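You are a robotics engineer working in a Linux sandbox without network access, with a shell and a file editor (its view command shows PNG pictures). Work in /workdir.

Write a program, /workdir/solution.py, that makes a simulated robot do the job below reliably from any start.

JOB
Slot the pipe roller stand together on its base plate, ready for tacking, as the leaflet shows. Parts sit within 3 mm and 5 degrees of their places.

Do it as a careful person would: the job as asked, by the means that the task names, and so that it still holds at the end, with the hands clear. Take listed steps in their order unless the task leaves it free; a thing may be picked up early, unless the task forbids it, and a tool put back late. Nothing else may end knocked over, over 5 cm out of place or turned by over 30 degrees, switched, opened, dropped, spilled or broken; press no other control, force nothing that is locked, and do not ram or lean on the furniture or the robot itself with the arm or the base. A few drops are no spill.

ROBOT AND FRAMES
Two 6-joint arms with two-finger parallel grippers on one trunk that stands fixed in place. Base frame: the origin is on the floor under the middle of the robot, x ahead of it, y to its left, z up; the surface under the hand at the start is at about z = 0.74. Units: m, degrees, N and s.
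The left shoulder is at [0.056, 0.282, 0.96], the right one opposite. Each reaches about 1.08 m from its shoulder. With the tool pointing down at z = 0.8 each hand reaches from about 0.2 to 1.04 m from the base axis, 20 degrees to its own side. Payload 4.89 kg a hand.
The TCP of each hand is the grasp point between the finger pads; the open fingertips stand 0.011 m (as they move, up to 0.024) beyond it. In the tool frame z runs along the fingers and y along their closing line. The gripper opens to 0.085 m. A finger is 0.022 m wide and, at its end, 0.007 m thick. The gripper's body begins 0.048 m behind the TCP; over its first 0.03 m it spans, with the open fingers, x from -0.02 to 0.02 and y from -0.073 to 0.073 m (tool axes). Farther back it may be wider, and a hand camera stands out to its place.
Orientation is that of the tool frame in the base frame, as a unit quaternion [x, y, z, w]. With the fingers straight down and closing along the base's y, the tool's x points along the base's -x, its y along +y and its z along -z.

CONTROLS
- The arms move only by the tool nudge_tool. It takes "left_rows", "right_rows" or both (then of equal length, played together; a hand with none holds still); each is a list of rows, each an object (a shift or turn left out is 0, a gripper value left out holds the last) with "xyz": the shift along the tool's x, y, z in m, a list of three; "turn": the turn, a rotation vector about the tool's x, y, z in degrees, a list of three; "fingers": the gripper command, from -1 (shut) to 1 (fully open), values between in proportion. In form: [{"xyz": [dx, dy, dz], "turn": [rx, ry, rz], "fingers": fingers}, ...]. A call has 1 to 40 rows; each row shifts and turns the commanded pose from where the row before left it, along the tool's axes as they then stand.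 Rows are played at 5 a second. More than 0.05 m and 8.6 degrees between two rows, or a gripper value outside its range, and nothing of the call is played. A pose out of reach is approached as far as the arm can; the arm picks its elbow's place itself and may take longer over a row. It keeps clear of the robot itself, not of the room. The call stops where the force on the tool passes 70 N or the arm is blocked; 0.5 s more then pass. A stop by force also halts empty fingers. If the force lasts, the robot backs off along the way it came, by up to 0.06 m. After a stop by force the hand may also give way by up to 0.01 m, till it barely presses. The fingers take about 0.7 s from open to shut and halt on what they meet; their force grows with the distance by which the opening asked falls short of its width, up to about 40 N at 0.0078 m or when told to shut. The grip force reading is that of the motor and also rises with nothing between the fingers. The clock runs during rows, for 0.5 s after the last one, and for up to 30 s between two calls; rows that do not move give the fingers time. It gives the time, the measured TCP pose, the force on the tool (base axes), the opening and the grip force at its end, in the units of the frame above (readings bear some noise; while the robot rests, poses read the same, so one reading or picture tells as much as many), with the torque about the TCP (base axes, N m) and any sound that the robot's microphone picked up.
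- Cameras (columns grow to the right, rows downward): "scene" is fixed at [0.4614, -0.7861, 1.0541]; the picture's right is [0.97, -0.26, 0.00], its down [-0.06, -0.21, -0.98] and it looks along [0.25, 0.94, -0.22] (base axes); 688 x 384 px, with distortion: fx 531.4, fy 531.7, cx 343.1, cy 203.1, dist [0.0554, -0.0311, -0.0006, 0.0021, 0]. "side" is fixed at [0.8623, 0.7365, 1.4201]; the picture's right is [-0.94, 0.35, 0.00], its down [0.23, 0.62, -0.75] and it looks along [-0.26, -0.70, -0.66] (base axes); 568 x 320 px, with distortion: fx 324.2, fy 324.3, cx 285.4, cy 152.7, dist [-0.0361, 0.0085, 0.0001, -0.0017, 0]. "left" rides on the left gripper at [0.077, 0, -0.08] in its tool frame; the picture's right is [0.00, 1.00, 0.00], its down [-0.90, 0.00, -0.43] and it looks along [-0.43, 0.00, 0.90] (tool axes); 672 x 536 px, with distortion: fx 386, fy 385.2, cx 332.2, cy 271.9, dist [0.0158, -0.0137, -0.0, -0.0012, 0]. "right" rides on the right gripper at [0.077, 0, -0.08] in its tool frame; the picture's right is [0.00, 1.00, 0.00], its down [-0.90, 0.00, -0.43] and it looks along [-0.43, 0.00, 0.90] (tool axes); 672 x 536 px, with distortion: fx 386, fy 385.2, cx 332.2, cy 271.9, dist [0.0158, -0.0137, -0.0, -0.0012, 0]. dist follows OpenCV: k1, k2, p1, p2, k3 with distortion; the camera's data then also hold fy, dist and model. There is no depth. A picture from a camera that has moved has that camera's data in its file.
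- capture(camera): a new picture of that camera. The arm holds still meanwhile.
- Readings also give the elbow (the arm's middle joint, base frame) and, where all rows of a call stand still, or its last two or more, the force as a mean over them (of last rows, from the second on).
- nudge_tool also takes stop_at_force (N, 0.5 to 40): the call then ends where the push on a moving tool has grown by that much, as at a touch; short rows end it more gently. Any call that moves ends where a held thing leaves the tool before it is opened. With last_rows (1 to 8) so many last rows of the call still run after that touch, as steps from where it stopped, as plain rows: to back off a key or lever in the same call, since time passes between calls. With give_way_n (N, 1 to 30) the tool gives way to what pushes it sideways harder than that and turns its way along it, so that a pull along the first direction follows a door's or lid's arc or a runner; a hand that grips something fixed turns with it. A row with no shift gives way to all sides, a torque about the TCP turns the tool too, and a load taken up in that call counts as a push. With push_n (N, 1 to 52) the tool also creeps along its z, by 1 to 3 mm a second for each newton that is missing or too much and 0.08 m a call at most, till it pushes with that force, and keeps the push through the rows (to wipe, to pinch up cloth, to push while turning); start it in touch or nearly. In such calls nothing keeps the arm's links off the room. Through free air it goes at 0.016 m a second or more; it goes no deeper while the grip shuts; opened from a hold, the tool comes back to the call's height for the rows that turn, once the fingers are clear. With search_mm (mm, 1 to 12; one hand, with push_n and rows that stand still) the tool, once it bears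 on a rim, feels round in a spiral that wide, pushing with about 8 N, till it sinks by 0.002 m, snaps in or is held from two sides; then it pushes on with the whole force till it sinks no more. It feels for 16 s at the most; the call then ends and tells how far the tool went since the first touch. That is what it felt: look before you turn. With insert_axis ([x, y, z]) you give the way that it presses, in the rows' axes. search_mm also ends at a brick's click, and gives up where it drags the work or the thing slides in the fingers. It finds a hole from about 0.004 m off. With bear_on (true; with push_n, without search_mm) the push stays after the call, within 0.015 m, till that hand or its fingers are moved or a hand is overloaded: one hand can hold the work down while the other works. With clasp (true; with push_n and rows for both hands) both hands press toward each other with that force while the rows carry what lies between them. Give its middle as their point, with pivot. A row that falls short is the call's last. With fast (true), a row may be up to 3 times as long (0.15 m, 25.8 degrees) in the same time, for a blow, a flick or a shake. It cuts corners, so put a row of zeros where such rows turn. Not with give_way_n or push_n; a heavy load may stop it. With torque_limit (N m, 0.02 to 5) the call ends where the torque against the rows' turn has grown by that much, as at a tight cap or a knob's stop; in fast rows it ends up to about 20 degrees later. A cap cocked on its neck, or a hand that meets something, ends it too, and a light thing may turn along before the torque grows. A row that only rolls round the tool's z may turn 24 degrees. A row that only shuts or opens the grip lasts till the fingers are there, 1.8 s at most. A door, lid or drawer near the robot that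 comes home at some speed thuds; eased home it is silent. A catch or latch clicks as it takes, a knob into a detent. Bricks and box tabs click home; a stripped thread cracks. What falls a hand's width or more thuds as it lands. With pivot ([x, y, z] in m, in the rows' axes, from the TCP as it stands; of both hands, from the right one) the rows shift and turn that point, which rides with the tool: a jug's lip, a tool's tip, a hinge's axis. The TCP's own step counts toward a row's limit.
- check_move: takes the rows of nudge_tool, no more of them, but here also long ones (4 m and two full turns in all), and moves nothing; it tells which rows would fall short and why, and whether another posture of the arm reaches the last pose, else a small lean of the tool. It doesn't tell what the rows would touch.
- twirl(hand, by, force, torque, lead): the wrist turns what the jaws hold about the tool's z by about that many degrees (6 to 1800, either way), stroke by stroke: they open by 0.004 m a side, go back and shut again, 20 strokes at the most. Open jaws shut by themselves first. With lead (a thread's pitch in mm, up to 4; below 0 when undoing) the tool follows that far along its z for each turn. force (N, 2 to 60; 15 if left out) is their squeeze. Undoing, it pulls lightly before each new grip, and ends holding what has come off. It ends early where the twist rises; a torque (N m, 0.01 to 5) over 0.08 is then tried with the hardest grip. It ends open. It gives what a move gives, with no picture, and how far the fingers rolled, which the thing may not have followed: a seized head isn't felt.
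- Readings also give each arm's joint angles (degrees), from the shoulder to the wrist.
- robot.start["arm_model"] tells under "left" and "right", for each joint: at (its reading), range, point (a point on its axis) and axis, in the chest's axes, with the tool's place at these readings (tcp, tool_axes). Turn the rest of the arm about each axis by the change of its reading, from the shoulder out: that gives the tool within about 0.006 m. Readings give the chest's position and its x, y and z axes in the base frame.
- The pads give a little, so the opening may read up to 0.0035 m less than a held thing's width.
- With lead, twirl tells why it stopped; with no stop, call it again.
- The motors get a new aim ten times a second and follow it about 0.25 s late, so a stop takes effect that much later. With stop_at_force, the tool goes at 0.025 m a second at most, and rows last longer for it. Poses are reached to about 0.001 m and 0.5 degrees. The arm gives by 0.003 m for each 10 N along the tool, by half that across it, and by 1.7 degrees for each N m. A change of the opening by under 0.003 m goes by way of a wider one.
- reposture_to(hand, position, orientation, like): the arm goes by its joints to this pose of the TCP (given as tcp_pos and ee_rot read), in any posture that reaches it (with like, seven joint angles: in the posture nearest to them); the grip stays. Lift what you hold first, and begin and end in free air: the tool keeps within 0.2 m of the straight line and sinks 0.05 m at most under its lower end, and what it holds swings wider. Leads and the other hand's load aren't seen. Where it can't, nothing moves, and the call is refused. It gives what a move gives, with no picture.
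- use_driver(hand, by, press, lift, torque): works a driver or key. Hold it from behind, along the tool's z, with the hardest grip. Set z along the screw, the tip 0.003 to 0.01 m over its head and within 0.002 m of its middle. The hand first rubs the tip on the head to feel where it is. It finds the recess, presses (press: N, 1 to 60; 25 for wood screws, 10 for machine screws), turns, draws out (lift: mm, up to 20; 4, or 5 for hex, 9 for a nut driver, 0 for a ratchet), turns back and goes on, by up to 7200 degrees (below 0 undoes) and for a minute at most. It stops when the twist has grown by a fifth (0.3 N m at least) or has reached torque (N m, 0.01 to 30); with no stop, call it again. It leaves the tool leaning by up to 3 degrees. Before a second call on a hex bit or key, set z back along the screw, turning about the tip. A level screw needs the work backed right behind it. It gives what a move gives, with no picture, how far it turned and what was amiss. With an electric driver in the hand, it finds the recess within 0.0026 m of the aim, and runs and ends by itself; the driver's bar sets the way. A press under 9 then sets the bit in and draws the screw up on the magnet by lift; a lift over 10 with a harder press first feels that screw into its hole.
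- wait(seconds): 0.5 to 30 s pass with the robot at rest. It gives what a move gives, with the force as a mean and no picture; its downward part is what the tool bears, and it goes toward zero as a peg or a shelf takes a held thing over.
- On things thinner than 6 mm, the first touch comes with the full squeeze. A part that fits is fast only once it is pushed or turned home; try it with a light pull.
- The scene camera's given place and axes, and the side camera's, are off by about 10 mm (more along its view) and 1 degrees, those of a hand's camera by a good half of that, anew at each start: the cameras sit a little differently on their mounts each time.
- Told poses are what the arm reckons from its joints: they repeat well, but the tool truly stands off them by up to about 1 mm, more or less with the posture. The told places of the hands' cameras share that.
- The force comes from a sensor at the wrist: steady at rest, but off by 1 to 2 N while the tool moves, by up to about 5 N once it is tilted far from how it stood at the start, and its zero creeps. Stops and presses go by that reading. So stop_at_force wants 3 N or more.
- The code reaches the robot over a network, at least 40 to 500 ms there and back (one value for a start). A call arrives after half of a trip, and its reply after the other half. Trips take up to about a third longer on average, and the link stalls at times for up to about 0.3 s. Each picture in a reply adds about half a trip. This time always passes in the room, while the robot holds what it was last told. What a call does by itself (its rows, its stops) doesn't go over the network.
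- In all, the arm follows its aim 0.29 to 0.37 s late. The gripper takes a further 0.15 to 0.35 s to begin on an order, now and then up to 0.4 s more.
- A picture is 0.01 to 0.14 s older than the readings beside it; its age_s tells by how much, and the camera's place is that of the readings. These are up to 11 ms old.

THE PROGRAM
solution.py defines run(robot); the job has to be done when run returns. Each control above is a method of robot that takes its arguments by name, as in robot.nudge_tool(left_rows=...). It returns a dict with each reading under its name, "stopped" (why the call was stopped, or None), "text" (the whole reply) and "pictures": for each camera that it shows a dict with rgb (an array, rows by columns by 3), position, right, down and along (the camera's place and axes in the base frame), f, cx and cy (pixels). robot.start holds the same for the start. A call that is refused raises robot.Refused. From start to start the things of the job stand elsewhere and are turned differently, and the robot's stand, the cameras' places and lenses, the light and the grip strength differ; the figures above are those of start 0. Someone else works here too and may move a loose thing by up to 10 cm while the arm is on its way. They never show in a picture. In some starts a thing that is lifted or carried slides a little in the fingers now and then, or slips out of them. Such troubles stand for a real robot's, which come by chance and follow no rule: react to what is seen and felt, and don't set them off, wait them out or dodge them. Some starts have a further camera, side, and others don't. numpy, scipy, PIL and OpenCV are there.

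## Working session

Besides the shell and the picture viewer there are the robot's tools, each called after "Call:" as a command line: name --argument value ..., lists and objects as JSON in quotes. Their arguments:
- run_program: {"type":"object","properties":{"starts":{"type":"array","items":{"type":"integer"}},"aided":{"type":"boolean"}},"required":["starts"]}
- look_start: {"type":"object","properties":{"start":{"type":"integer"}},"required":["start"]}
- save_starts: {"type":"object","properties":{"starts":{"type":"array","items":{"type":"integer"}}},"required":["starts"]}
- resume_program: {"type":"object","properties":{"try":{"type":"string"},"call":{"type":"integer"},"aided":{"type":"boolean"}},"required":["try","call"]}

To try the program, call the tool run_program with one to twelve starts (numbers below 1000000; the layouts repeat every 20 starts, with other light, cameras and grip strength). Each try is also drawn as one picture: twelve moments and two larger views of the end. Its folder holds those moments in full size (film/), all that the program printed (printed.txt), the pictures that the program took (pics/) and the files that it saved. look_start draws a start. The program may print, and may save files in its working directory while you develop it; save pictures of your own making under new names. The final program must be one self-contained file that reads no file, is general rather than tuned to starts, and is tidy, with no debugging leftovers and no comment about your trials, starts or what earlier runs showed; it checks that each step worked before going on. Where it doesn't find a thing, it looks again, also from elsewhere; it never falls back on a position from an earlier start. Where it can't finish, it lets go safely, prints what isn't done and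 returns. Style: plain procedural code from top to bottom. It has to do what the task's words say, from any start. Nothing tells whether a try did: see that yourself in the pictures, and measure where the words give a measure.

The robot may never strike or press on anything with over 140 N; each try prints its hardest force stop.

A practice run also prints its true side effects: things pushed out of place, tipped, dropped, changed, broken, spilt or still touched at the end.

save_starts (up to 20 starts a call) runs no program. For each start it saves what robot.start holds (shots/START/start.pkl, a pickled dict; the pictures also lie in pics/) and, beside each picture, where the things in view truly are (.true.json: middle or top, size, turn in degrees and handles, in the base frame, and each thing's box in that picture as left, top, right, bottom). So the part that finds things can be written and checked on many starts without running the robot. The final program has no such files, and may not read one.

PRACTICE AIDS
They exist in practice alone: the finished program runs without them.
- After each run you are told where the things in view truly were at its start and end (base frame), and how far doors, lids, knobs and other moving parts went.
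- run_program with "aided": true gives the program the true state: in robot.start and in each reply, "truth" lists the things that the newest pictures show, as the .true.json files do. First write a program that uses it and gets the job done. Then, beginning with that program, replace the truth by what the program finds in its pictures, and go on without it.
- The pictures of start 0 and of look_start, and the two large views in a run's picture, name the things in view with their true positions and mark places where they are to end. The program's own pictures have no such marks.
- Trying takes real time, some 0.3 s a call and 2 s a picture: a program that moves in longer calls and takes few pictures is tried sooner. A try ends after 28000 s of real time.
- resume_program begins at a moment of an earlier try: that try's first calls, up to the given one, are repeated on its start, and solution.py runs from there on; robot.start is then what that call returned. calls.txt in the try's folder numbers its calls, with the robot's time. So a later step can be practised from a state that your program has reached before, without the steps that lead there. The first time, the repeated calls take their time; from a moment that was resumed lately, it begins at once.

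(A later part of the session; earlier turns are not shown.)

```bash
cd /workdir; cat dev/p3_arm.py dev/p4_find.py
```

```text
# ---------------------------------------------------------------- the arms

HANDS = ("left", "right")
DOWN = pose(pitch=180)
FULL_OPENING = 0.085
cell = {}


def of_kind(kind):
    return [thing for thing in cell["things"] if thing["kind"] == kind]


def scenery(*left_out):
    """The kinds and poses of all known things but these."""
    return [(thing["kind"], thing["pose"]) for thing in cell["things"]
            if not any(thing is other for other in left_out)]


def tip_depth(opening):
    """How far the fingertips stand beyond the TCP at this opening."""
    return np.sqrt(0.057 ** 2 - (opening / 2 - 0.006) ** 2) - 0.0328


def hand_blocks(opening):
    """The gripper as blocks in the tool frame, each as its least and greatest x, y and z."""
    half, tip = opening / 2 / MM, tip_depth(opening) / MM
    knuckle = 63 + 0.28 * half
    finger = [((-11, half, tip - 38), (11, half + 7, tip)),
              ((-8, half + 7, tip - 40), (8, half + 13.5, tip - 6)),
              ((-16, half + 1, tip - 50), (16, half + 33, tip - 40)),
              ((-20, 0.6 * half + 3, tip - 65), (20, (half + 36 + knuckle) / 2, tip - 50))]
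    blocks = finger + [((a[0], -b[1], a[2]), (b[0], -a[1], b[2])) for a, b in finger]
    blocks += [((-20, -knuckle, -100), (20, knuckle, tip - 65)), ((-55, -20, -122), (-20, 20, -83)),
               ((-40, -40, -200), (40, 40, -100)), ((60, -20, -118), (100, 20, -80))]
    return np.array(blocks) * MM


def hand_points(opening):
    """Points over the outside of the gripper, in the tool frame."""
    points = []
    for k, (low, high) in enumerate(hand_blocks(opening)):
        spacing = 4.5 * MM if k in (0, 1, 4, 5) else 10 * MM
        axes = [np.linspace(a, b, int((b - a) / spacing) + 2) for a, b in zip(low, high)]
        grid = np.stack(np.meshgrid(*axes), -1).reshape(-1, 3)
        points.append(grid[((grid == low) | (grid == high)).any(1)])
    return np.vstack(points)


def solve_arm(hand, targets):
    """Joint angles (degrees) for a stack of tool poses, and how much room each leaves to the arm's limits."""
    model = cell["robot"].start["arm_model"][hand]
    joints = [j for j, axis in enumerate(model["axis"]) if any(axis)]
    rest, limits = np.radians(model["at"])[joints], np.radians(model["range"])[joints]
    axes, points = unit(np.array(model["axis"])[joints]), np.array(model["point"])[joints]
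    chest, home = np.eye(4), np.eye(4)
    chest[:3, :3] = np.transpose(cell["robot"].start["chest axes"])
    chest[:3, 3] = cell["robot"].start["chest position"]
    home[:3, :3], home[:3, 3] = np.transpose(model["tool_axes"]), model["tcp"]
    targets = inv(chest) @ np.reshape(targets, (-1, 4, 4))
    q = np.tile(rest, (len(targets), 1))
    turn = np.linalg.inv(home[:3, :3]) @ targets[:, :3, :3]
    q[:, -1] += np.arctan2(turn[:, 1, 0], turn[:, 0, 0]) * (axes[-1] @ home[:3, 2])
    for _ in range(24):
        T = np.tile(np.eye(4), (len(q), 1, 1))
        lines = []
        for j in range(len(joints)):
            lines.append((T[:, :3, :3] @ axes[j], T[:, :3, :3] @ points[j] + T[:, :3, 3]))
            screw = from_vector(np.c_[np.zeros((len(q), 3)), (q[:, j, None] - rest[j]) * axes[j]])
            screw[:, :3, 3] = points[j] - screw[:, :3, :3] @ points[j]
            T = T @ screw
        T = T @ home
        twist = Rotation.from_matrix(targets[:, :3, :3] @ T[:, :3, :3].transpose(0, 2, 1)).as_rotvec()
        error = np.c_[targets[:, :3, 3] - T[:, :3, 3], twist]
        J = np.stack([np.c_[np.cross(axis, T[:, :3, 3] - point), axis] for axis, point in lines], 1)
        step = np.linalg.solve(J @ J.transpose(0, 2, 1) + 1e-4 * np.eye(6), J @ error[..., None])[..., 0]
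        q += step / np.maximum(1, np.abs(step).max(1, keepdims=True) / 0.4)
        q[:, :-1] = np.clip(q[:, :-1], limits[:-1, 0] + 0.03, limits[:-1, 1])
    q[:, -1] = (q[:, -1] + np.pi) % (2 * np.pi) - np.pi
    room = np.degrees(np.minimum(q - limits[:, 0], limits[:, 1] - q))
    room[:, -1] = 5 * room[:, -1] + 10
    return np.degrees(q), np.where(np.linalg.norm(error, axis=1) < 1e-3, room.min(1), -1)


def within_reach(hand, T, room=22):
    """The pose, drawn in toward the shoulder as far as the arm needs and until in front of the leaflet."""
    inward = unit(np.r_[np.array(cell["robot"].start["arm_model"][hand]["point"][0][:2]) - T[:2, 3], 0])
    choices = np.array([pose(*(inward * shift)) @ T for shift in np.arange(0, 0.4, 0.01)])
    good = solve_arm(hand, choices)[1] >= room
    for leaflet in of_kind("leaflet"):
        good &= apply(inv(leaflet["pose"]), choices[:, :3, 3])[:, 1] < -0.02
    return choices[good.argmax()]


def tool(hand):
    T = np.eye(4)
    T[:3, :3] = Rotation.from_quat(cell["reading"][hand + "_ee_rot"]).as_matrix()
    T[:3, 3] = cell["reading"][hand + "_tcp_pos"]
    return T


def opening_of(hand):
    return cell["reading"][hand + "_gripper_width"]


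def play(hand, rows, aim, **options):
    """Plays rows that end at the aim and keeps track of the commanded pose. Tells why they stopped, if so."""
    for first in range(0, len(rows), 40):
        cell["reading"] = cell["robot"].nudge_tool(**{hand + "_rows": rows[first:first + 40]}, **options)
        if cell["reading"]["stopped"]:
            break
    distance, angle = gap(aim, tool(hand))
    astray = cell["reading"]["stopped"] or distance > 1.5 * MM or angle > 0.8
    cell["aim"][hand] = aim @ from_vector(to_vector(inv(aim) @ tool(hand)) * (1 if astray else 0.25))
    return cell["reading"]["stopped"]


def swing_and_yaw(T):
    """Splits a tool's orientation into its lean from straight down and its turn about the vertical."""
    axis = np.cross([0, 0, -1], T[:3, 2])
    swing = unit(axis) * np.arccos(np.clip(-T[2, 2], -1, 1))
    return swing, yaw_of(from_vector(np.r_[0, 0, 0, -swing]) @ T @ DOWN)


def move(hand, target, step=0.035, **options):
    """Moves the tool in a straight line, easing in and out, and rolls the way that the wrist allows."""
    start = cell["aim"][hand]
    (swing0, yaw0), (swing1, yaw1) = swing_and_yaw(start), swing_and_yaw(target)
    turn = (yaw1 - yaw0 + 180) % 360 - 180
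    if abs(turn) > 20 or gap(start, target)[0] > 0.1:
        angles = solve_arm(hand, target)[0][0]
        now = cell["reading"][hand + "_joint angles"]
        wrist = (angles[-1] - now[-1] - angles[0] + now[0]) * (1 if hand == "left" else -1)
        turn += 360 * round((wrist - turn) / 360)
    shift = target[:3, 3] - start[:3, 3]
    count = max(np.linalg.norm(shift) / step, (abs(turn) + np.degrees(np.linalg.norm(swing1 - swing0))) / 8)
    pace = np.ones(int(count) + 1)
    if not options:
        pace = np.r_[0.3, 0.7, pace[1:], 0.6, 0.3, 0.1, 0] if count > 0.5 else np.r_[1, 0]
    rows, before = [], start
    for s in np.cumsum(pace) / pace.sum():
        T = from_vector(np.r_[start[:3, 3] + s * shift, swing0 + s * (swing1 - swing0)])
        T = T @ pose(yaw=yaw0 + s * turn) @ DOWN
        row = to_vector(inv(before) @ T)
        rows.append({"xyz": row[:3].tolist(), "turn": np.degrees(row[3:]).tolist()})
        before = T
    return play(hand, rows, target, **options)


def set_fingers(hand, opening):
    rows = [{"fingers": float(np.clip(2 * opening / FULL_OPENING - 1, -1, 1))}]
    play(hand, rows, cell["aim"][hand])
    return opening_of(hand)


def at_height(T, z):
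    return raised(T, z - T[2, 3])


def travel(hand, target):
    """Sends the other hand out of the way, then crosses to the target. Tells why it stopped, if so."""
    other = HANDS[hand == "left"]
    if not cell["parked"][other]:
        park(other)
    cell["parked"][hand] = False
    return cross(hand, target)


def cross(hand, target):
    """Goes up until clear of the parts, across, and down to the target."""
    start, safe = cell["aim"][hand], cell["table"] + 0.17
    distance, angle = gap(at_height(start, 0), at_height(target, 0))
    way = [within_reach(hand, at_height(T, safe), 12) for T in (start, target)
           if T[2, 3] < safe - 0.01 and (distance > 0.015 or angle > 10)]
    for T in way + [target]:
        if move(hand, T):
            return cell["reading"]["stopped"]


def park(hand):
    """Takes a hand out of the other's way."""
    cross(hand, pose(0.45, 0.5 if hand == "left" else -0.5, cell["table"] + 0.28) @ DOWN)
    cell["parked"][hand] = True


# ---------------------------------------------------------------- the hand cameras

def camera_of(picture):
    T = np.eye(4)
    T[:3, :3] = Rotation.from_matrix(np.c_[picture["right"], picture["down"], picture["along"]]).as_matrix()
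    T[:3, 3] = picture["position"]
    return T


def make_view(hand, picture, T, opening):
    """A hand camera's picture with its tool pose, ready for fitting."""
    image = cv2.GaussianBlur(picture["rgb"].astype(np.float32), (0, 0), 0.7)
    view = {"hand": hand, "tool": T, "opening": opening, "image": image, "faint": 0.06,
            "lens": [picture["f"], picture.get("fy", picture["f"]), picture["cx"], picture["cy"],
                     *picture.get("dist", np.zeros(5))],
            "level": cv2.GaussianBlur(image.mean(2), (0, 0), 5) + 12}
    view["field"] = edge_field(image, view["level"], view["faint"])
    place_camera(view)
    return view


def place_camera(view):
    """Sets a view's camera from the best known mount, and masks the fingers out."""
    hand = view["hand"]
    view["camera"] = view["tool"] @ cell["mount"][hand]
    margin = (0.7 if cell["calibrated"][hand] else 9) * MM
    free = np.zeros(view["level"].shape, np.uint8)
    free[3:-3, 3:-3] = 1
    for low, high in hand_blocks(view["opening"])[:9]:
        low = np.maximum(low - margin, [-1, -1, -0.075])
        corners = np.stack(np.meshgrid(*zip(low, high + margin)), -1).reshape(-1, 3)
        pixels = project(view, apply(view["tool"], corners))
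        cv2.fillConvexPoly(free, cv2.convexHull(pixels.round().astype(np.int32)), 0)
    view["free"] = free.astype(np.float32)


def look(hand):
    picture = cell["robot"].capture(camera=hand)["pictures"][hand]
    return make_view(hand, picture, tool(hand), opening_of(hand))


def begin(robot):
    cell.clear()
    cell.update(robot=robot, reading=robot.start, table=0.74, things=[])
    cell["aim"] = {hand: tool(hand) for hand in HANDS}
    cell["mount"] = {hand: inv(tool(hand)) @ camera_of(robot.start["pictures"][hand]) for hand in HANDS}
    cell["calibrated"] = dict.fromkeys(HANDS, False)
    cell["parked"] = dict.fromkeys(HANDS, False)


# ---------------------------------------------------------------- finding things

MAP_STEP = 0.0025
MAP_X, MAP_Y = np.arange(0.22, 1.2, MAP_STEP)[:384], np.arange(-0.72, 0.73, MAP_STEP)[:576]


def viewpoint(hand, point, distance, yaw=0, pitch=0, roll=0):
    """The tool pose from which the hand's camera has a point in the part of its picture that the fingers leave free."""
    turn = pose(pitch=pitch, roll=roll) @ pose(yaw=yaw) @ DOWN
    aimed = apply(turn @ cell["mount"][hand], np.array([0, -0.15, 1]) * distance)
    return within_reach(hand, pose(*(point - aimed)) @ turn)


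def look_over_table(variant):
    """Pictures of the whole table from high above; each variant takes them from other places."""
    views = []
    for hand, side in zip(HANDS, (1, -1)):
        y, yaw, height = ((0.22, 0, 0.38), (0.1, -40, 0.33), (0.36, 35, 0.33))[variant % 3]
        for x, pitch in ((0.48, 0), (0.64, -8), (0.78, -20)):
            T = pose(x, side * (y + 0.04) - 0.04, cell["table"] + height, pitch=pitch) @ pose(yaw=side * yaw) @ DOWN
            travel(hand, within_reach(hand, T))
            views.append(look(hand))
    return views


def scan(views, kind, T, turns, count=6):
    """Shifts and turns a flat thing, at pose T over the base's origin, over the table. Returns its likeliest poses."""
    ground = np.stack(np.broadcast_arrays(MAP_X[:, None], MAP_Y, T[2, 3]), -1)
    field, seen = 0, 0
    for view in views:
        pixels = project(view, ground)
        free = cv2.erode(lookup(view["free"], pixels), np.ones((3, 3)))
        edges = edge_field(lookup(view["image"], pixels), lookup(view["level"], pixels, 255), view["faint"])
        field, seen = field + edges * free[..., None], seen + free
    field = cv2.GaussianBlur(field / np.maximum(seen, 1)[..., None], (0, 0), 1.2)
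    spectrum = fft2((field[..., 0] - 1j * field[..., 1]).astype(np.complex64))
    points, tangents = edges_from([0, 0, 20], kind, T)
    scores = []
    for turn in turns:
        U = pose(yaw=turn) @ T
        cells, along = np.round(apply(U, points)[:, :2] / MAP_STEP).astype(int), tangents @ U[:3, :3].T
        kernel = np.zeros(spectrum.shape, np.complex64)
        kernel[tuple(-cells.T)] = (along[:, 0] - 1j * along[:, 1]) ** 2
        scores.append(ifft2(spectrum * fft2(kernel)).real / np.abs(kernel).sum())
    best, which = np.max(scores, 0), np.argmax(scores, 0)
    poses = []
    for _ in range(count):
        i, j = np.unravel_index(best.argmax(), best.shape)
        poses.append(pose(MAP_X[i], MAP_Y[j], 0, turns[which[i, j]]) @ T)
        best[max(i - 6, 0):i + 7, max(j - 6, 0):j + 7] = -1
    return poses


def best_view(views, kind, T):
    """The view that shows most of a thing."""
    return max(views, key=lambda view: len(visible_edges(view, kind, T)[0])
               / np.linalg.norm(view["camera"][:3, 3] - T[:3, 3]) ** 0.5)


def find_flat(views, kind, top):
    """Finds the plate, the rack or the board by its outline. Returns the pose and the share of its edges found."""
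    span, fits = np.arange(-8, 8.1, 2), []
    for T in scan(views, kind, pose(z=cell["table"] + top), np.arange(-90, 90, 2)):
        if all(gap(T, U)[0] > 0.1 for other, U in scenery() if other in ("plate", "rack", "board") and other != kind):
            fits.append(locate(best_view(views, kind, T), kind, T, shifts(x=span, y=span, rz=(-2, -1, 0, 1, 2)),
                               spread(10, 10, 4, 0.7, 0.7, 3), scenery(*of_kind(kind)), 1))
    return max(fits, key=lambda fit: fit[1], default=(None, 0))


def note(kind, T):
    cell["things"].append({"kind": kind, "pose": T})


def forget(things):
    cell["things"] = [thing for thing in cell["things"] if not any(thing is other for other in things)]


def plate_pose():
    return of_kind("plate")[0]["pose"]


def set_pose(thing, T):
    """Notes where a thing is; the parts that sit on the plate go with it."""
    thing["pose"] = T
    for part in cell["things"]:
        if "seat" in part:
            part["pose"] = plate_pose() @ part["seat"]


def find_base(kind, views):
    """Finds the plate, the rack or the board, from elsewhere if these views don't show it."""
    top = {"plate": 8, "rack": 10, "board": 12}[kind] * MM
    for variant in range(1, 5):
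        T, share = find_flat(views, kind, top)
        if share > (0.6 if kind == "plate" else 0.45):
            break
        views = look_over_table(variant)
    else:
        return False
    T = pose(*T[:2, 3], cell["table"] + top, yaw_of(T))
    if of_kind(kind):
        before = of_kind(kind)[0]
        set_pose(before, min((T, T @ pose(yaw=180)), key=lambda U: gap(U, before["pose"])[1]))
    else:
        note(kind, T)
    return True


def find_leaflet(views):
    """Finds the leaflet, which the hands have to keep clear of."""
    places = pose(z=cell["table"]) @ shifts(x=np.arange(650, 1200, 7), y=np.arange(-400, 500, 14), rz=np.arange(-110, -69, 2))
    points, tangents = edges_from([0, -0.3, 0.5], "leaflet", np.eye(4))
    scores = sum(match(view, points[::5], tangents[::5], places, 3) for view in views)
    T, share, _ = refine(views, "leaflet", places[scores.argmax()], spread(15, 15, 2, 1, 1, 3), (), (8, 6, 4, 3, 2, 2))
    note("leaflet", T)
    return share


def calibrate(hand):
    """Finds how the camera truly sits on the hand, from several views of the plate."""
    plate, told, sightings = of_kind("plate")[0], cell["mount"][hand], []
    span, loose = np.arange(-16, 16.1, 2), spread(10, 10, 10, 2, 2, 3)
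    for angles in ((0, 0, 0), (0, 20, 0), (-60, 0, 15), (-120, 0, 0), (0, -15, 0), (60, 0, -15), (120, 0, 0)):
        travel(hand, viewpoint(hand, plate_pose()[:3, 3], 0.26, *angles))
        view = look(hand)
        steps = shifts(x=span, y=span, z=(-8, -4, 0, 4, 8), rz=(-2, -1, 0, 1, 2))
        T = locate(view, "plate", plate_pose(), steps, loose, scenery(plate))[0]
        T, share, _ = refine([view], "plate", T, loose, scenery(plate), (3, 2, 1.5, 1, 1, 1))
        if share < 0.6:
            continue
        sightings.append((view["tool"], inv(view["camera"]) @ T))
        level = pose(*T[:2, 3], cell["table"] + 8 * MM, yaw_of(T))

        def misfit(v):
            mount, place = told @ from_vector(v[:6]), level @ from_vector(v[6:])
            errors = [to_vector(inv(at) @ place @ inv(seen) @ inv(mount)) / spread(0.3, 0.3, 0.3, 0.1, 0.1, 0.1)
                      for at, seen in sightings]
            return np.r_[np.ravel(errors), v / np.r_[spread(6, 6, 6, 0.7, 0.7, 0.7), spread(50, 50, 1, 0.1, 0.1, 20)]]

        v = least_squares(misfit, np.zeros(12), x_scale=MM).x
        cell["mount"][hand] = told @ from_vector(v[:6])
        set_pose(plate, level @ from_vector(v[6:]))
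    cell["calibrated"][hand] = len(sightings) >= 5 and np.abs(misfit(v)).max() < 6
    if not cell["calibrated"][hand]:
        cell["mount"][hand] = told
    return cell["calibrated"][hand]


def nearer_hand(point):
    return HANDS[bool(point[1] < 0)]


def find_in_holder(kind, variant):
    """Finds the parts of a kind that stand in the rack or on the board."""
    name = "rack" if kind in ("cheek", "web") else "board"
    holder = of_kind(name)[0]
    hand = nearer_hand(holder["pose"][:3, 3])
    yaw, pitch = ((0, -18), (35, -12), (-35, -5))[variant % 3]
    travel(hand, viewpoint(hand, holder["pose"][:3, 3] + [0, 0, 0.02], 0.29, yaw, pitch))
    view = look(hand)
    span = np.arange(-8, 8.1, 2)
    T, share = locate(view, name, holder["pose"], shifts(x=span, y=span, rz=(-2, -1, 0, 1, 2)),
                      spread(8, 8, 0.7, 0.2, 0.2, 3), scenery(holder))
    if share > 0.4:
        holder["pose"] = T
    span = np.arange(-100, 100.1, 1.5)
    if name == "rack":
        layouts = [shifts(x=np.arange(-18, 18.1, 1.5), y=span, z=[6.5], rz=(-1, 0, 1))]
    else:
        layouts = [shifts(x=span, y=span, z=[25 if kind == "roller" else 0], rz=[turn]) for turn in (0, 90)]
    poses, scores = holder["pose"] @ np.vstack(layouts), []
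    for layout in layouts:
        middle = holder["pose"] @ pose(z=layout[0, 2, 3], yaw=yaw_of(layout[0]))
        points, tangents = edges_from(view["camera"][:3, 3], kind, middle, [(name, holder["pose"])])
        sparse = slice(None, None, len(points) // 120 + 1)
        scores.append(match(view, points[sparse], tangents[sparse], holder["pose"] @ layout, 1.2))
    scores, span = np.concatenate(scores), np.arange(-2, 2.1, 1)
    for _ in range(8):
        for other, U in scenery():
            if other in PARTS and other != "nut":
                scores[np.linalg.norm(poses[:, :2, 3] - U[:2, 3], axis=1) < 0.027] = -1
        if len(of_kind(kind)) >= len(PARTS[kind]["seats"]):
            break
        best = poses[scores.argmax()]
        T, share = locate(view, kind, best, shifts(x=span, y=span, rz=span), STANDING[kind], scenery(), 1)
        scores[np.linalg.norm(poses[:, :2, 3] - best[:2, 3], axis=1) < 0.008] = -1
        if share > 0.55:
            note(kind, T)


def ground_under(point):
    """The height of whatever a small thing would stand on here."""
    tops = [T[2, 3] for kind, T in scenery() if kind in ("plate", "rack", "board")
            and (np.abs(apply(inv(T), point)[:2]) < SHAPES[kind][0]["high"][:2]).all()]
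    return max(tops, default=cell["table"])


def point_under(view, pixel, z):
    """The point at a height that a pixel shows."""
    fx, fy, cx, cy = view["lens"][:4]
    ray = cv2.undistortPoints(np.float32([[pixel]]), np.array([[fx, 0, cx], [0, fy, cy], [0, 0, 1]]),
                              np.array(view["lens"][4:], float))[0, 0]
    eye, ray = view["camera"][:3, 3], view["camera"][:3, :3] @ np.r_[ray, 1]
    return eye + ray * (z - eye[2]) / min(ray[2], -0.05)


def copper_spots(view):
    """The middles of the nut-sized spots in a view that are redder than the table and no known thing."""
    redness = np.log((view["image"][..., 0] + 8) / (view["image"][..., 1] + 8))
    bright = (view["free"] > 0) & (view["level"] > np.median(view["level"][view["free"] > 0]))
    redness = (redness - np.median(redness[bright])) * view["free"]
    eye, spots = view["camera"][:3, 3], []
    for threshold in (0.2, 0.32, 0.45):
        mask = cv2.morphologyEx((redness > threshold).astype(np.uint8), cv2.MORPH_OPEN, np.ones((2, 2)))
        for left, top, width, height, area in cv2.connectedComponentsWithStats(mask)[2][1:]:
            pixel = left + width / 2 - 1, top + height / 2 - 1
            spot = point_under(view, pixel, cell["table"] + 8 * MM)
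            spot = point_under(view, pixel, ground_under(spot) + 8 * MM)
            size = (spot - eye) @ view["camera"][:3, 2] / view["lens"][0] / MM
            if (area * size ** 2 > 70 and 12 < max(width, height) * size < 42
                    and MAP_X[0] < spot[0] < MAP_X[-1] and MAP_Y[0] < spot[1] < MAP_Y[-1]
                    and not hidden(eye, spot[None], scenery())[0]
                    and all(np.linalg.norm(spot - other) > 0.006 for other in spots)):
                spots.append(spot)
    return spots


def find_nuts(views):
    """Finds the loose nuts that stand upright. Returns the places of the copper spots that are left over."""
    fits, span = [], np.arange(-4.5, 4.6, 1.5)
    for view in views:
        for spot in copper_spots(view):
            T = pose(*spot[:2], ground_under(spot) + 4 * MM)
            fits.append(locate(view, "nut", T, shifts(x=span, y=span, rz=np.arange(-24, 31, 6)),
                               STANDING["nut"], scenery(), 2))
    unclear = []
    for T, share in sorted(fits, key=lambda fit: -fit[1]):
        known = [nut["pose"][:3, 3] for nut in of_kind("nut")] + unclear
        if all(np.linalg.norm((T[:3, 3] - other)[:2]) > 0.018 for other in known):
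            if share > 0.6 and len(of_kind("nut")) < len(NUT_HOLES):
                note("nut", T)
            else:
                unclear.append(T[:3, 3])
    return unclear


def survey():
    """Finds the plate, the leaflet and the holders, sets up both hand cameras and finds the parts."""
    views = look_over_table(0)
    if not find_base("plate", views):
        return False
    find_leaflet(views[2::3])
    for hand in HANDS:
        if not (calibrate(hand) or find_base("plate", look_over_table(1)) and calibrate(hand)):
            return False
    for view in views:
        place_camera(view)
    for holder, kinds in (("board", ("roller", "handle")), ("rack", ("cheek", "web"))):
        if not find_base(holder, views):
            return False
        for kind in kinds:
            find_in_holder(kind, 0)
    find_nuts(views)
    return True


def find_again(kind, variant):
    forget([part for part in of_kind(kind) if "seat" not in part])
    if kind == "nut":
        views = look_over_table(variant)
        find_base("plate", views)
        find_nuts(views)
    else:
        find_in_holder(kind, variant)
```

```bash
cd /workdir; cat dev/p5_plan.py dev/p6_job.py
```

```text
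# ---------------------------------------------------------------- choosing grips

# In the leaflet's order. seats: on the plate. turns: the yaws at which a part looks the same.
# width, approach, release: openings of the fingers. tips: their height on the part.
# clear: the height over its seat at which the part touches nothing. All in mm and degrees.
PARTS = {
    "nut": {"seats": [(x, y, 0, 90) for x, y in NUT_HOLES], "turns": range(0, 360, 60),
            "width": 19, "approach": 34, "release": 28, "tips": 1.5, "clear": 12, "rolls": (0,)},
    "cheek": {"seats": [(0, -28, 0, 0), (0, 28, 0, 0)], "turns": (0, 180),
              "width": 5, "approach": 22, "release": 16, "tips": 18, "clear": 15, "rolls": (0,)},
    "web": {"seats": [(0, 0, 0, 90), (-80, 0, 0, 90), (80, 0, 0, 90)], "turns": (0, 180),
            "width": 5, "approach": 22, "release": 16, "tips": 16, "clear": 50, "rolls": (0,)},
    "roller": {"seats": [(-48, 0, 55, 90), (48, 0, 55, 90)], "turns": (0, 180),
               "width": 50, "approach": 66, "release": 58, "tips": -8, "clear": 45, "rolls": (0, -12, 12)},
    "handle": {"seats": [(-122, 0, 0, 90), (122, 0, 0, 90)], "turns": (0, 180),
               "width": 10, "approach": 28, "release": 20, "tips": 43, "clear": 15, "rolls": (0, -12, 12, -24, 24)},
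}
TILTS = (0, -10, 10, -20, 20, -30, 30, -40, 40)
HOVER = 0.07


def seats_of(kind):
    return [pose(x * MM, y * MM, z * MM, yaw) for x, y, z, yaw in PARTS[kind]["seats"]]


def grips_of(kind):
    """Tool poses in the part's frame, and how awkward each is."""
    sizes = PARTS[kind]
    grips, costs = [], []
    for tilt in TILTS:
        for roll in sizes["rolls"]:
            slope = np.sin(np.radians(tilt))
            if kind == "nut":
                middle, beyond = pose(-8 * MM * slope, 0, (sizes["tips"] + 11 * abs(slope)) * MM), 0
            else:
                level = {"roller": 0, "handle": 55}.get(kind, 28)
                middle, beyond = pose(z=level * MM), (level - sizes["tips"]) * MM
            back = tip_depth(sizes["width"] * MM) - beyond
            grips.append(middle @ pose(pitch=tilt, roll=roll) @ pose(z=back) @ DOWN)
            costs.append((tilt / 20) ** 2 + abs(roll) / 8)
    return np.array(grips), np.array(costs)


def clearance(points, things):
    """For each row of points, how near it comes to the table or to one of the things."""
    nearest = np.minimum(points[..., 2] - cell["table"], 0.02)
    for kind, T in things:
        for solid in SHAPES[kind]:
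            if "raster" not in solid:
                continue
            if "distance" not in solid:
                outside = 1 - np.pad(solid["raster"], 100)
                solid["distance"] = cv2.distanceTransform(outside, cv2.DIST_L2, 5) * MM / 4
            local = apply(inv(T @ solid["frame"]), points)
            near = ((local > solid["low"] - 0.02) & (local < solid["high"] + 0.02)).all(-1)
            local = local[near]
            column, row = np.round((local[:, :2] - solid["low"][:2]) * 4 / MM + 100).astype(int).T
            above = np.maximum(0, np.maximum(local[:, 2] - solid["high"][2], solid["low"][2] - local[:, 2]))
            nearest[near] = np.minimum(nearest[near], np.hypot(solid["distance"][row, column], above))
    return nearest.min(-1)


def access(hand, kind, T, opening, obstacles):
    """For each grip, the cost of bringing the hand to a part at this pose, and the part's best turn for that."""
    grips = grips_of(kind)[0]
    turns = np.array([pose(yaw=turn) for turn in PARTS[kind]["turns"]])
    tools = (T @ turns[None] @ grips[:, None]).reshape(-1, 4, 4)
    room = solve_arm(hand, np.r_[tools, raised(tools, HOVER)])[1].reshape(2, -1).min(0)
    cost = np.where((room > 8) & (tools[:, 2, 2] < -0.6), (np.maximum(45 - room, 0) / 18) ** 2, np.inf)
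    cost += 0.2 * tools[:, 0, 0] + 2 * (1 + tools[:, 2, 2])
    obstacles = [(other, U) for other, U in obstacles if np.linalg.norm(U[:3, 3] - T[:3, 3]) < 0.42]
    possible = np.isfinite(cost)
    points = hand_points(opening * MM) @ tools[possible, :3, :3].transpose(0, 2, 1) + tools[possible, None, :3, 3]
    space = clearance(points, obstacles) / MM
    cost[possible] += np.where(space > 0.8, np.maximum(6 - space, 0) ** 2 / 10, np.inf)
    cost = cost.reshape(len(grips), len(turns))
    return cost.min(1), turns[cost.argmin(1)]


def routes(part, targets):
    """For each target pose, the best way to take the part there: cost, hand, grip, turn here and turn there."""
    kind, obstacles = part["kind"], scenery(part)
    grips, awkward = grips_of(kind)
    best = [{"cost": np.inf} for _ in targets]
    for hand in HANDS:
        here, turns_here = access(hand, kind, part["pose"], PARTS[kind]["approach"], obstacles)
        if np.isinf(here).all():
            continue
        for k, target in enumerate(targets):
            there, turns_there = access(hand, kind, target, PARTS[kind]["release"], obstacles)
            cost = here + there + awkward
            g = cost.argmin()
            if cost[g] < best[k]["cost"]:
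                best[k] = {"cost": cost[g], "hand": hand, "grip": grips[g],
                           "here": turns_here[g], "there": turns_there[g]}
    return best


# ---------------------------------------------------------------- the job

STANDING = {"plate": spread(6, 6, 0.7, 0.15, 0.15, 3), "nut": spread(6, 6, 0.7, 1, 1, 30),
            "cheek": spread(6, 6, 0.4, 1, 0.2, 3), "web": spread(6, 6, 0.4, 1, 0.2, 3),
            "roller": spread(6, 6, 0.7, 0, 0.5, 3), "handle": spread(6, 6, 0.7, 1.5, 0.5, 3)}
HELD = {"nut": spread(3, 0.3, 3, 0.5, 5, 1), "cheek": spread(4, 0.3, 4, 0.2, 4, 0.2),
        "web": spread(4, 0.3, 4, 0.2, 4, 0.2), "roller": spread(4, 0.5, 4, 0, 4, 0.5),
        "handle": spread(4, 1.5, 4, 2, 4, 0.5)}
SEEN = 0.45


def sight(view, thing):
    """Fits a thing that stands about where it was last seen, and tells whether it is there."""
    kind, span = thing["kind"], np.arange(-6, 6.1, 1.2)
    turns = np.arange(-24, 31, 6) if kind == "nut" else np.arange(-3, 3.1, 0.75)
    steps, doubt = shifts(x=span, y=span, rz=turns), STANDING[kind]
    if kind in ("cheek", "web"):  # seen edge-on, they show little of where they stand along their length
        steps, doubt = shifts(y=span, rz=turns), doubt * [0.05, 1, 1, 1, 1, 1]
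    T, share = locate(view, kind, thing["pose"], steps, doubt, scenery(thing))
    if share > SEEN:
        set_pose(thing, T)
    return share > SEEN


def sight_held(view, part, held):
    """The pose in the tool frame of a part that may have slid in the fingers, or None where it isn't seen."""
    kind, expected = part["kind"], view["tool"] @ held
    steps = shifts(x=np.arange(-6, 6.1, 1), z=np.arange(-9, 3.1, 1), ry=np.arange(-8, 8.1, 1))
    slid, slid_share = locate(view, kind, expected, steps, HELD[kind])
    T, share = locate(view, kind, expected, shifts(x=np.arange(-2, 2.1, 0.5)), HELD[kind] * [0.4, 1, 0.03, 1, 0.05, 1])
    distance, angle = gap(T, slid)
    if (distance > 2.2 * MM or angle > 2) and slid_share > share + 0.02:
        T, share = slid, slid_share
    part["pose"] = T
    return inv(view["tool"]) @ T if share > SEEN else None


def holds(hand, kind):
    return abs(opening_of(hand) / MM - PARTS[kind]["width"] + 0.3) < 2


def pick(part, route):
    """Takes hold of a part, and tells whether it is in the fingers."""
    hand, sizes = route["hand"], PARTS[part["kind"]]
    grip = route["here"] @ route["grip"]
    set_fingers(hand, sizes["approach"] * MM)
    if travel(hand, raised(part["pose"] @ grip, HOVER)) or not sight(look(hand), part):
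        return False
    move(hand, raised(part["pose"] @ grip, 0.04))
    if any(not move(hand, part["pose"] @ grip, step=0.004, stop_at_force=7) for _ in range(2)):
        set_fingers(hand, 0)
        if holds(hand, part["kind"]):
            move(hand, raised(cell["aim"][hand], HOVER), step=0.012)
            return holds(hand, part["kind"])
        set_fingers(hand, sizes["approach"] * MM)
    move(hand, raised(cell["aim"][hand], HOVER))
    return False


def feel_home(hand):
    """Presses the held part down and lets the tool feel round for the opening."""
    downward = tool(hand)[:3, :3].T @ [0, 0, -1]
    play(hand, [{"xyz": [0, 0, 0]}] * 2, cell["aim"][hand], push_n=15, search_mm=2.5, insert_axis=downward.tolist())


def place(part, route, seat):
    """Lowers the held part into its seat and lets go once it is down. Tells whether it did."""
    hand, kind = route["hand"], part["kind"]
    held, seat, clear = inv(route["grip"]), seat @ route["there"], PARTS[kind]["clear"] * MM
    if travel(hand, raised(plate_pose() @ seat @ inv(held), clear + 0.025)):
        return False
    for attempt in range(3):
        for _ in range(2):
            view = look(hand)
            held = sight_held(view, part, inv(route["grip"]))
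            if held is None or not sight(view, of_kind("plate")[0]):
                return False
            goal = plate_pose() @ seat @ inv(held)
            move(hand, raised(goal, clear))
        plain = (plate_pose() @ seat @ route["grip"])[2, 3]
        move(hand, at_height(goal, min(goal[2, 3], plain) - 3 * MM), step=0.0015, stop_at_force=8)
        goal = at_height(goal, max(goal[2, 3], plain))
        if not holds(hand, kind):
            return False
        if tool(hand)[2, 3] - goal[2, 3] > 1.5 * MM:
            feel_home(hand)
        if tool(hand)[2, 3] - goal[2, 3] < 1.5 * MM:
            set_fingers(hand, PARTS[kind]["release"] * MM)
            move(hand, raised(cell["aim"][hand], HOVER), step=0.02)
            part["pose"] = plate_pose() @ seat
            return True
        move(hand, raised(cell["aim"][hand], clear + goal[2, 3] - tool(hand)[2, 3]), step=0.01)
    return False


def is_seated(view, part, seat):
    """Checks in a picture that a part sits in its place."""
    sight(view, of_kind("plate")[0])
    T, share = locate(view, part["kind"], plate_pose() @ seat, shifts(z=np.arange(-1, 9)),
                      spread(2, 2, 4, 0 if part["kind"] == "roller" else 3, 3, 3), scenery(part))
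    distance, angle = gap(T, plate_pose() @ seat)
    part["pose"] = T
    return share > SEEN and distance < 2.5 * MM and angle < 4


def next_transfer(kind):
    """The loose part to take next, its seat and its route."""
    loose = [part for part in of_kind(kind) if "seat" not in part]
    taken = [part["seat"][:3, 3] for part in of_kind(kind) if "seat" in part]
    seats = [seat for seat in seats_of(kind) if all(np.linalg.norm(seat[:3, 3] - p) > 0.01 for p in taken)]
    if not loose:
        return None
    table = [routes(part, [plate_pose() @ seat for seat in seats]) for part in loose]
    cost = np.array([[min(route["cost"], 99) for route in row] for row in table])
    pairs = [(i, j) for i, j in zip(*linear_sum_assignment(cost)) if cost[i, j] < 99]
    if not pairs:
        return None
    i, j = min(pairs, key=lambda pair: (apply(inv(plate_pose()), loose[pair[0]]["pose"][:3, 3])[2] < 0, cost[pair]))
    return loose[i], seats[j], table[i][j]


def fit_all(kind):
    for attempt in range(len(seats_of(kind)) + 4):
        if sum("seat" in part for part in of_kind(kind)) == len(seats_of(kind)):
            return True
        transfer = next_transfer(kind)
        if transfer:
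            part, seat, route = transfer
            if pick(part, route) and place(part, route, seat):
                if is_seated(look(route["hand"]), part, seat @ route["there"]):
                    part["seat"] = inv(plate_pose()) @ part["pose"]
                    continue
            if holds(route["hand"], kind):
                return False
        find_again(kind, attempt)
    return False


def run(robot):
    begin(robot)
    if not survey():
        print("Not done: no survey")
        return
    for kind in PARTS:
        if not fit_all(kind):
            print("Not done:", kind)
            break
    for hand in HANDS:
        park(hand)
```

```bash
cd /workdir; cat dev/hook_log.py dev/lib.py dev/t_plan.py
```

```text
# ================= development hooks
import pickle as _pk, time as _tm, traceback as _tb
np.set_printoptions(precision=2, suppress=True, linewidth=220)
_L = {'f': None, 'views': [], 'truth': None, 'n': 0}
def _log(*a):
    if _L['f'] is None: _L['f'] = open('log.txt', 'w')
    print('%6.1f' % cell.get('reading', {}).get('t', 0), *a, file=_L['f'], flush=True)
def _v(T): return to_vector(T) / spread(1, 1, 1, 1, 1, 1)
class _Proxy:
    def __init__(s, r): s.r = r; s.start = r.start; s.Refused = r.Refused
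    def __getattr__(s, n):
        f = getattr(s.r, n)
        def g(**k):
            r = f(**k); _L['n'] += 1
            if 'truth' in r and r['truth'] and n == 'capture': _L['truth'] = r['truth']
            if n == 'nudge_tool':
                h = 'left' if 'left_rows' in k else 'right'
                o = {a: b for a, b in k.items() if 'rows' not in a and a != 'insert_axis'}
                if o or r['stopped'] or 'fingers' in k[h + '_rows'][0]:
                    _log('  #%d' % _L['n'], h, o, 'p', np.array(r[h + '_tcp_pos']) * 1000, 'F', r[h + '_force'], 'w', r[h + '_gripper_width'], (r['stopped'] or '').replace('the force on the tool changed by as much as was asked','TOUCH').split(';')[0][:110])
                    if 'search_mm' in k or 'push_n' in k: _log('     ', [l for l in r['text'].split('\n') if not l.startswith(('left','right','chest','t:'))])
            elif n != 'capture': _log('  #%d' % _L['n'], n, k, r.get('stopped'))
            return r
        return g
def _wrap(name, show):
    f = globals()[name]
    def g(*a, **k):
        t = _tm.process_time(); r = f(*a, **k); s = show(r, *a, **k)
        if s is not None: _log(name, s, '[%.1fs]' % (_tm.process_time() - t))
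        return r
    globals()[name] = g
def _look(r, hand):
    _L['views'].append({'hand': hand, 'tool': r['tool'], 'opening': r['opening'], 'mount': cell['mount'][hand], 'calibrated': cell['calibrated'][hand], 'lens': r['lens'],
                        'things': [dict(t) for t in cell['things']], 'truth': _L['truth'], 'call': _L['n'], 'fits': []})
    r['index'] = len(_L['views']) - 1
    cv2.imwrite('v%03d.png' % r['index'], _L['rgb'][..., ::-1])
    _L['views'][-1]['t'] = cell['reading']['t']
_mv = make_view
def make_view(hand, picture, T, opening):
    _L['rgb'] = picture['rgb']; return _mv(hand, picture, T, opening)
def _locate(r, view, kind, T, *a, **k):
    if 'index' in view: _L['views'][view['index']]['fits'].append((kind, T, r[0], r[1]))
    return 'v%s %s d=%s share %.2f' % (view.get('index'), kind, _v(inv(T) @ r[0]), r[1])
_wrap('look', _look); _wrap('locate', _locate)
_wrap('calibrate', lambda r, h: '%s %s mount %s plate %s' % (h, r, _v(inv(_L['m0'][h]) @ cell['mount'][h]), _v(plate_pose())))
def _route(r, kind):
    if not r: return 'none'
    p, s, q = r
    return '%s at %s -> %s %s cost %.1f lean %.0f' % (kind, p['pose'][:3, 3] * 1000, s[:2, 3] * 1000, q['hand'], q['cost'], 180 - lean_of(q['grip']))
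_wrap('next_transfer', _route)
for _n in ('pick', 'place', 'is_seated'): _wrap(_n, lambda r, *a: '==> %s' % bool(r))
_wrap('find_flat', lambda r, v, k, t: '%s %s %.2f' % (k, None if r[0] is None else _v(r[0]), r[1]))
_wrap('find_leaflet', lambda r, v: '%s %.2f' % (_v(of_kind('leaflet')[0]['pose']), r))
_wrap('find_nuts', lambda r, v: '%s unclear %s' % ([(t['pose'][:3, 3] * 1000).round().tolist() for t in of_kind('nut')], [(p * 1000).round().tolist() for p in r]))
_wrap('find_in_holder', lambda r, k, v: '%s %s' % (k, [_v(t['pose'])[[0, 1, 2, 5]].round(1).tolist() for t in of_kind(k)]))
_begin = begin
def begin(robot):
    _begin(robot); _L['m0'] = dict(cell['mount'])
_run = run
def run(robot):
    t = _tm.time()
    try: _run(_Proxy(robot))
    except Exception:
        _log(_tb.format_exc()); print(_tb.format_exc()[-600:])
    finally:
        _pk.dump({'views': _L['views'], 'things': cell.get('things'), 'mount': cell.get('mount')}, open('views.pkl', 'wb'))
        print('t=%.0f real=%.0f views=%d' % (cell['reading']['t'], _tm.time() - t, len(_L['views'])))
import glob,pickle,json,time,types,os
for _f in sorted(glob.glob(os.path.dirname(os.path.abspath(__file__))+'/p[0-9]_*.py')): exec(compile(open(_f).read(),_f,'exec'))
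np.set_printoptions(precision=2, suppress=True, linewidth=200)
def start(s):
    r=types.SimpleNamespace(start=pickle.load(open(f'/workdir/shots/{s}/start.pkl','rb'))); begin(r); return r
def truth(s):
    seen={}
    for f in glob.glob(f'/workdir/shots/{s}/pics/*.true.json'):
        for t in json.load(open(f))['things']: seen[(t['name'],tuple(t['centre']))]=t
    return [seen[k] for k in sorted(seen)]
def draw(v,things,others=(),sc=1,im=None,gain=1):
    if im is None: im=cv2.resize(np.clip(v['image'][...,::-1]*gain,0,255).astype(np.uint8),None,fx=sc,fy=sc,interpolation=cv2.INTER_CUBIC)
    for i,(kind,T) in enumerate(things):
        P,_=visible_edges(v,kind,T,list(others)+things[:i]+things[i+1:])
        for u in (project(v,apply(T,P))+.5)*sc-.5: cv2.circle(im,tuple(np.round(u*16).astype(int)),6,(0,255,0),-1,cv2.LINE_AA,4)
    for c in cv2.findContours(cv2.resize(v['free'],None,fx=sc,fy=sc).round().astype(np.uint8),cv2.RETR_LIST,1)[0]: cv2.polylines(im,[c],True,(255,0,255),1)
    return im
def sheet(ims,cols,f='/tmp/a.png'):
    h=max(i.shape[0] for i in ims); w=max(i.shape[1] for i in ims)
    ims=[np.pad(i,((0,h-i.shape[0]),(0,w-i.shape[1]),(0,0))) for i in ims]
    while len(ims)%cols: ims.append(np.zeros_like(ims[0]))
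    cv2.imwrite(f,np.vstack([np.hstack(ims[i:i+cols]) for i in range(0,len(ims),cols)]))
CAL0={'left':[3.85,1.82,-3.54,0.15,-0.5,-0.54],'right':[0.69,2.31,5.27,0.79,-0.22,-0.03]}
def old(f,h):
    a=np.radians(25.5); M=np.eye(4); M[:3,:3]=np.array([[0,1,0],[-np.cos(a),0,-np.sin(a)],[-np.sin(a),0,np.cos(a)]]).T; M[:3,3]=0.077,0,-0.08
    d=pickle.load(open('/workdir/runs/'+f+'.pkl','rb')); cell['reading']=d['r']
    cell['mount'][h]=M@from_vector(np.array(CAL0[h])*spread(1,1,1,1,1,1)); cell['calibrated'][h]=True
    return make_view(h,d['pic'],tool(h),opening_of(h))
KIND={'coppered weld nut':'nut','cross web':'web','loop handle':'handle','notched side cheek':'cheek','orange roller':'roller','slotted base plate':'plate'}
def from_truth(ts):
    out=[]
    for t in ts:
        x,y,z=t['centre']; k=KIND.get(t['name'])
        if k=='plate': T=pose(x,y,z+.004,t['yaw'])
        elif k=='nut': T=pose(x,y,z-.0035,t['yaw']+90)
        elif k=='web': T=pose(x,y,z-.0185,t['yaw'])
        elif k=='cheek': T=pose(x,y,z-.0305,t['yaw'])
        elif k=='handle': T=pose(x,y,z-.0265,t['yaw']+90)
        elif k=='roller': T=pose(x,y,z,t['yaw']+90)
        elif 'leaflet' in t['name']: k='leaflet'; T=pose(x-.0965,y-.003,.74,-88)
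        else: continue
        out.append({'kind':k,'pose':T})
    w=[t['pose'][:3,3] for t in out if t['kind'] in('web','cheek')]
    if len(w)==5: out.append({'kind':'rack','pose':pose(*np.mean(w,0)[:2],.75,90)})
    w=[t['pose'][:3,3] for t in out if t['kind']=='roller']
    if len(w)==2: out.append({'kind':'board','pose':pose(*(np.mean(w,0)[:2]-[.06,0]),.752)})
    return out
def load(run):
    d=pickle.load(open(f'/workdir/runs/{run}/views.pkl','rb')); d['run']=run; return d
def view_of(d,i,final=False):
    m=d['views'][i]; h=m['hand']; l=m['lens']
    cell.setdefault('mount',{}); cell.setdefault('calibrated',{})
    cell['mount'][h]=d['mount'][h] if final else m['mount']; cell['calibrated'][h]=final or m['calibrated']; cell['things']=[dict(t) for t in m['things']]
    rgb=cv2.imread(f"/workdir/runs/{d['run']}/v{i:03d}.png")[...,::-1]
    return make_view(h,{'rgb':rgb,'f':l[0],'fy':l[1],'cx':l[2],'cy':l[3],'dist':l[4:]},m['tool'],m['opening'])
V=lambda T:to_vector(T)/spread(1,1,1,1,1,1)
from lib import *
import sys
for s in map(int,sys.argv[1:]):
    start(s); cell['things']=from_truth(truth(s)); P=of_kind('plate')[0]['pose']; line=f'{s}:'; t0=time.time()
    for kind in PARTS:
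        free=seats_of(kind)
        for part in of_kind(kind):
            r=routes(part,[P@S for S in free]); c=[x['cost'] for x in r]
            k=int(np.argmax([x if np.isfinite(x) else -1 for x in c]))
            line+=f" {kind[0]}["+' '.join('%.1f'%x for x in c)+']'+(r[k].get('hand','-')[0])
            part['pose']=P@free.pop(k)
    print(line,'%.0fs'%(time.time()-t0),flush=True)
```

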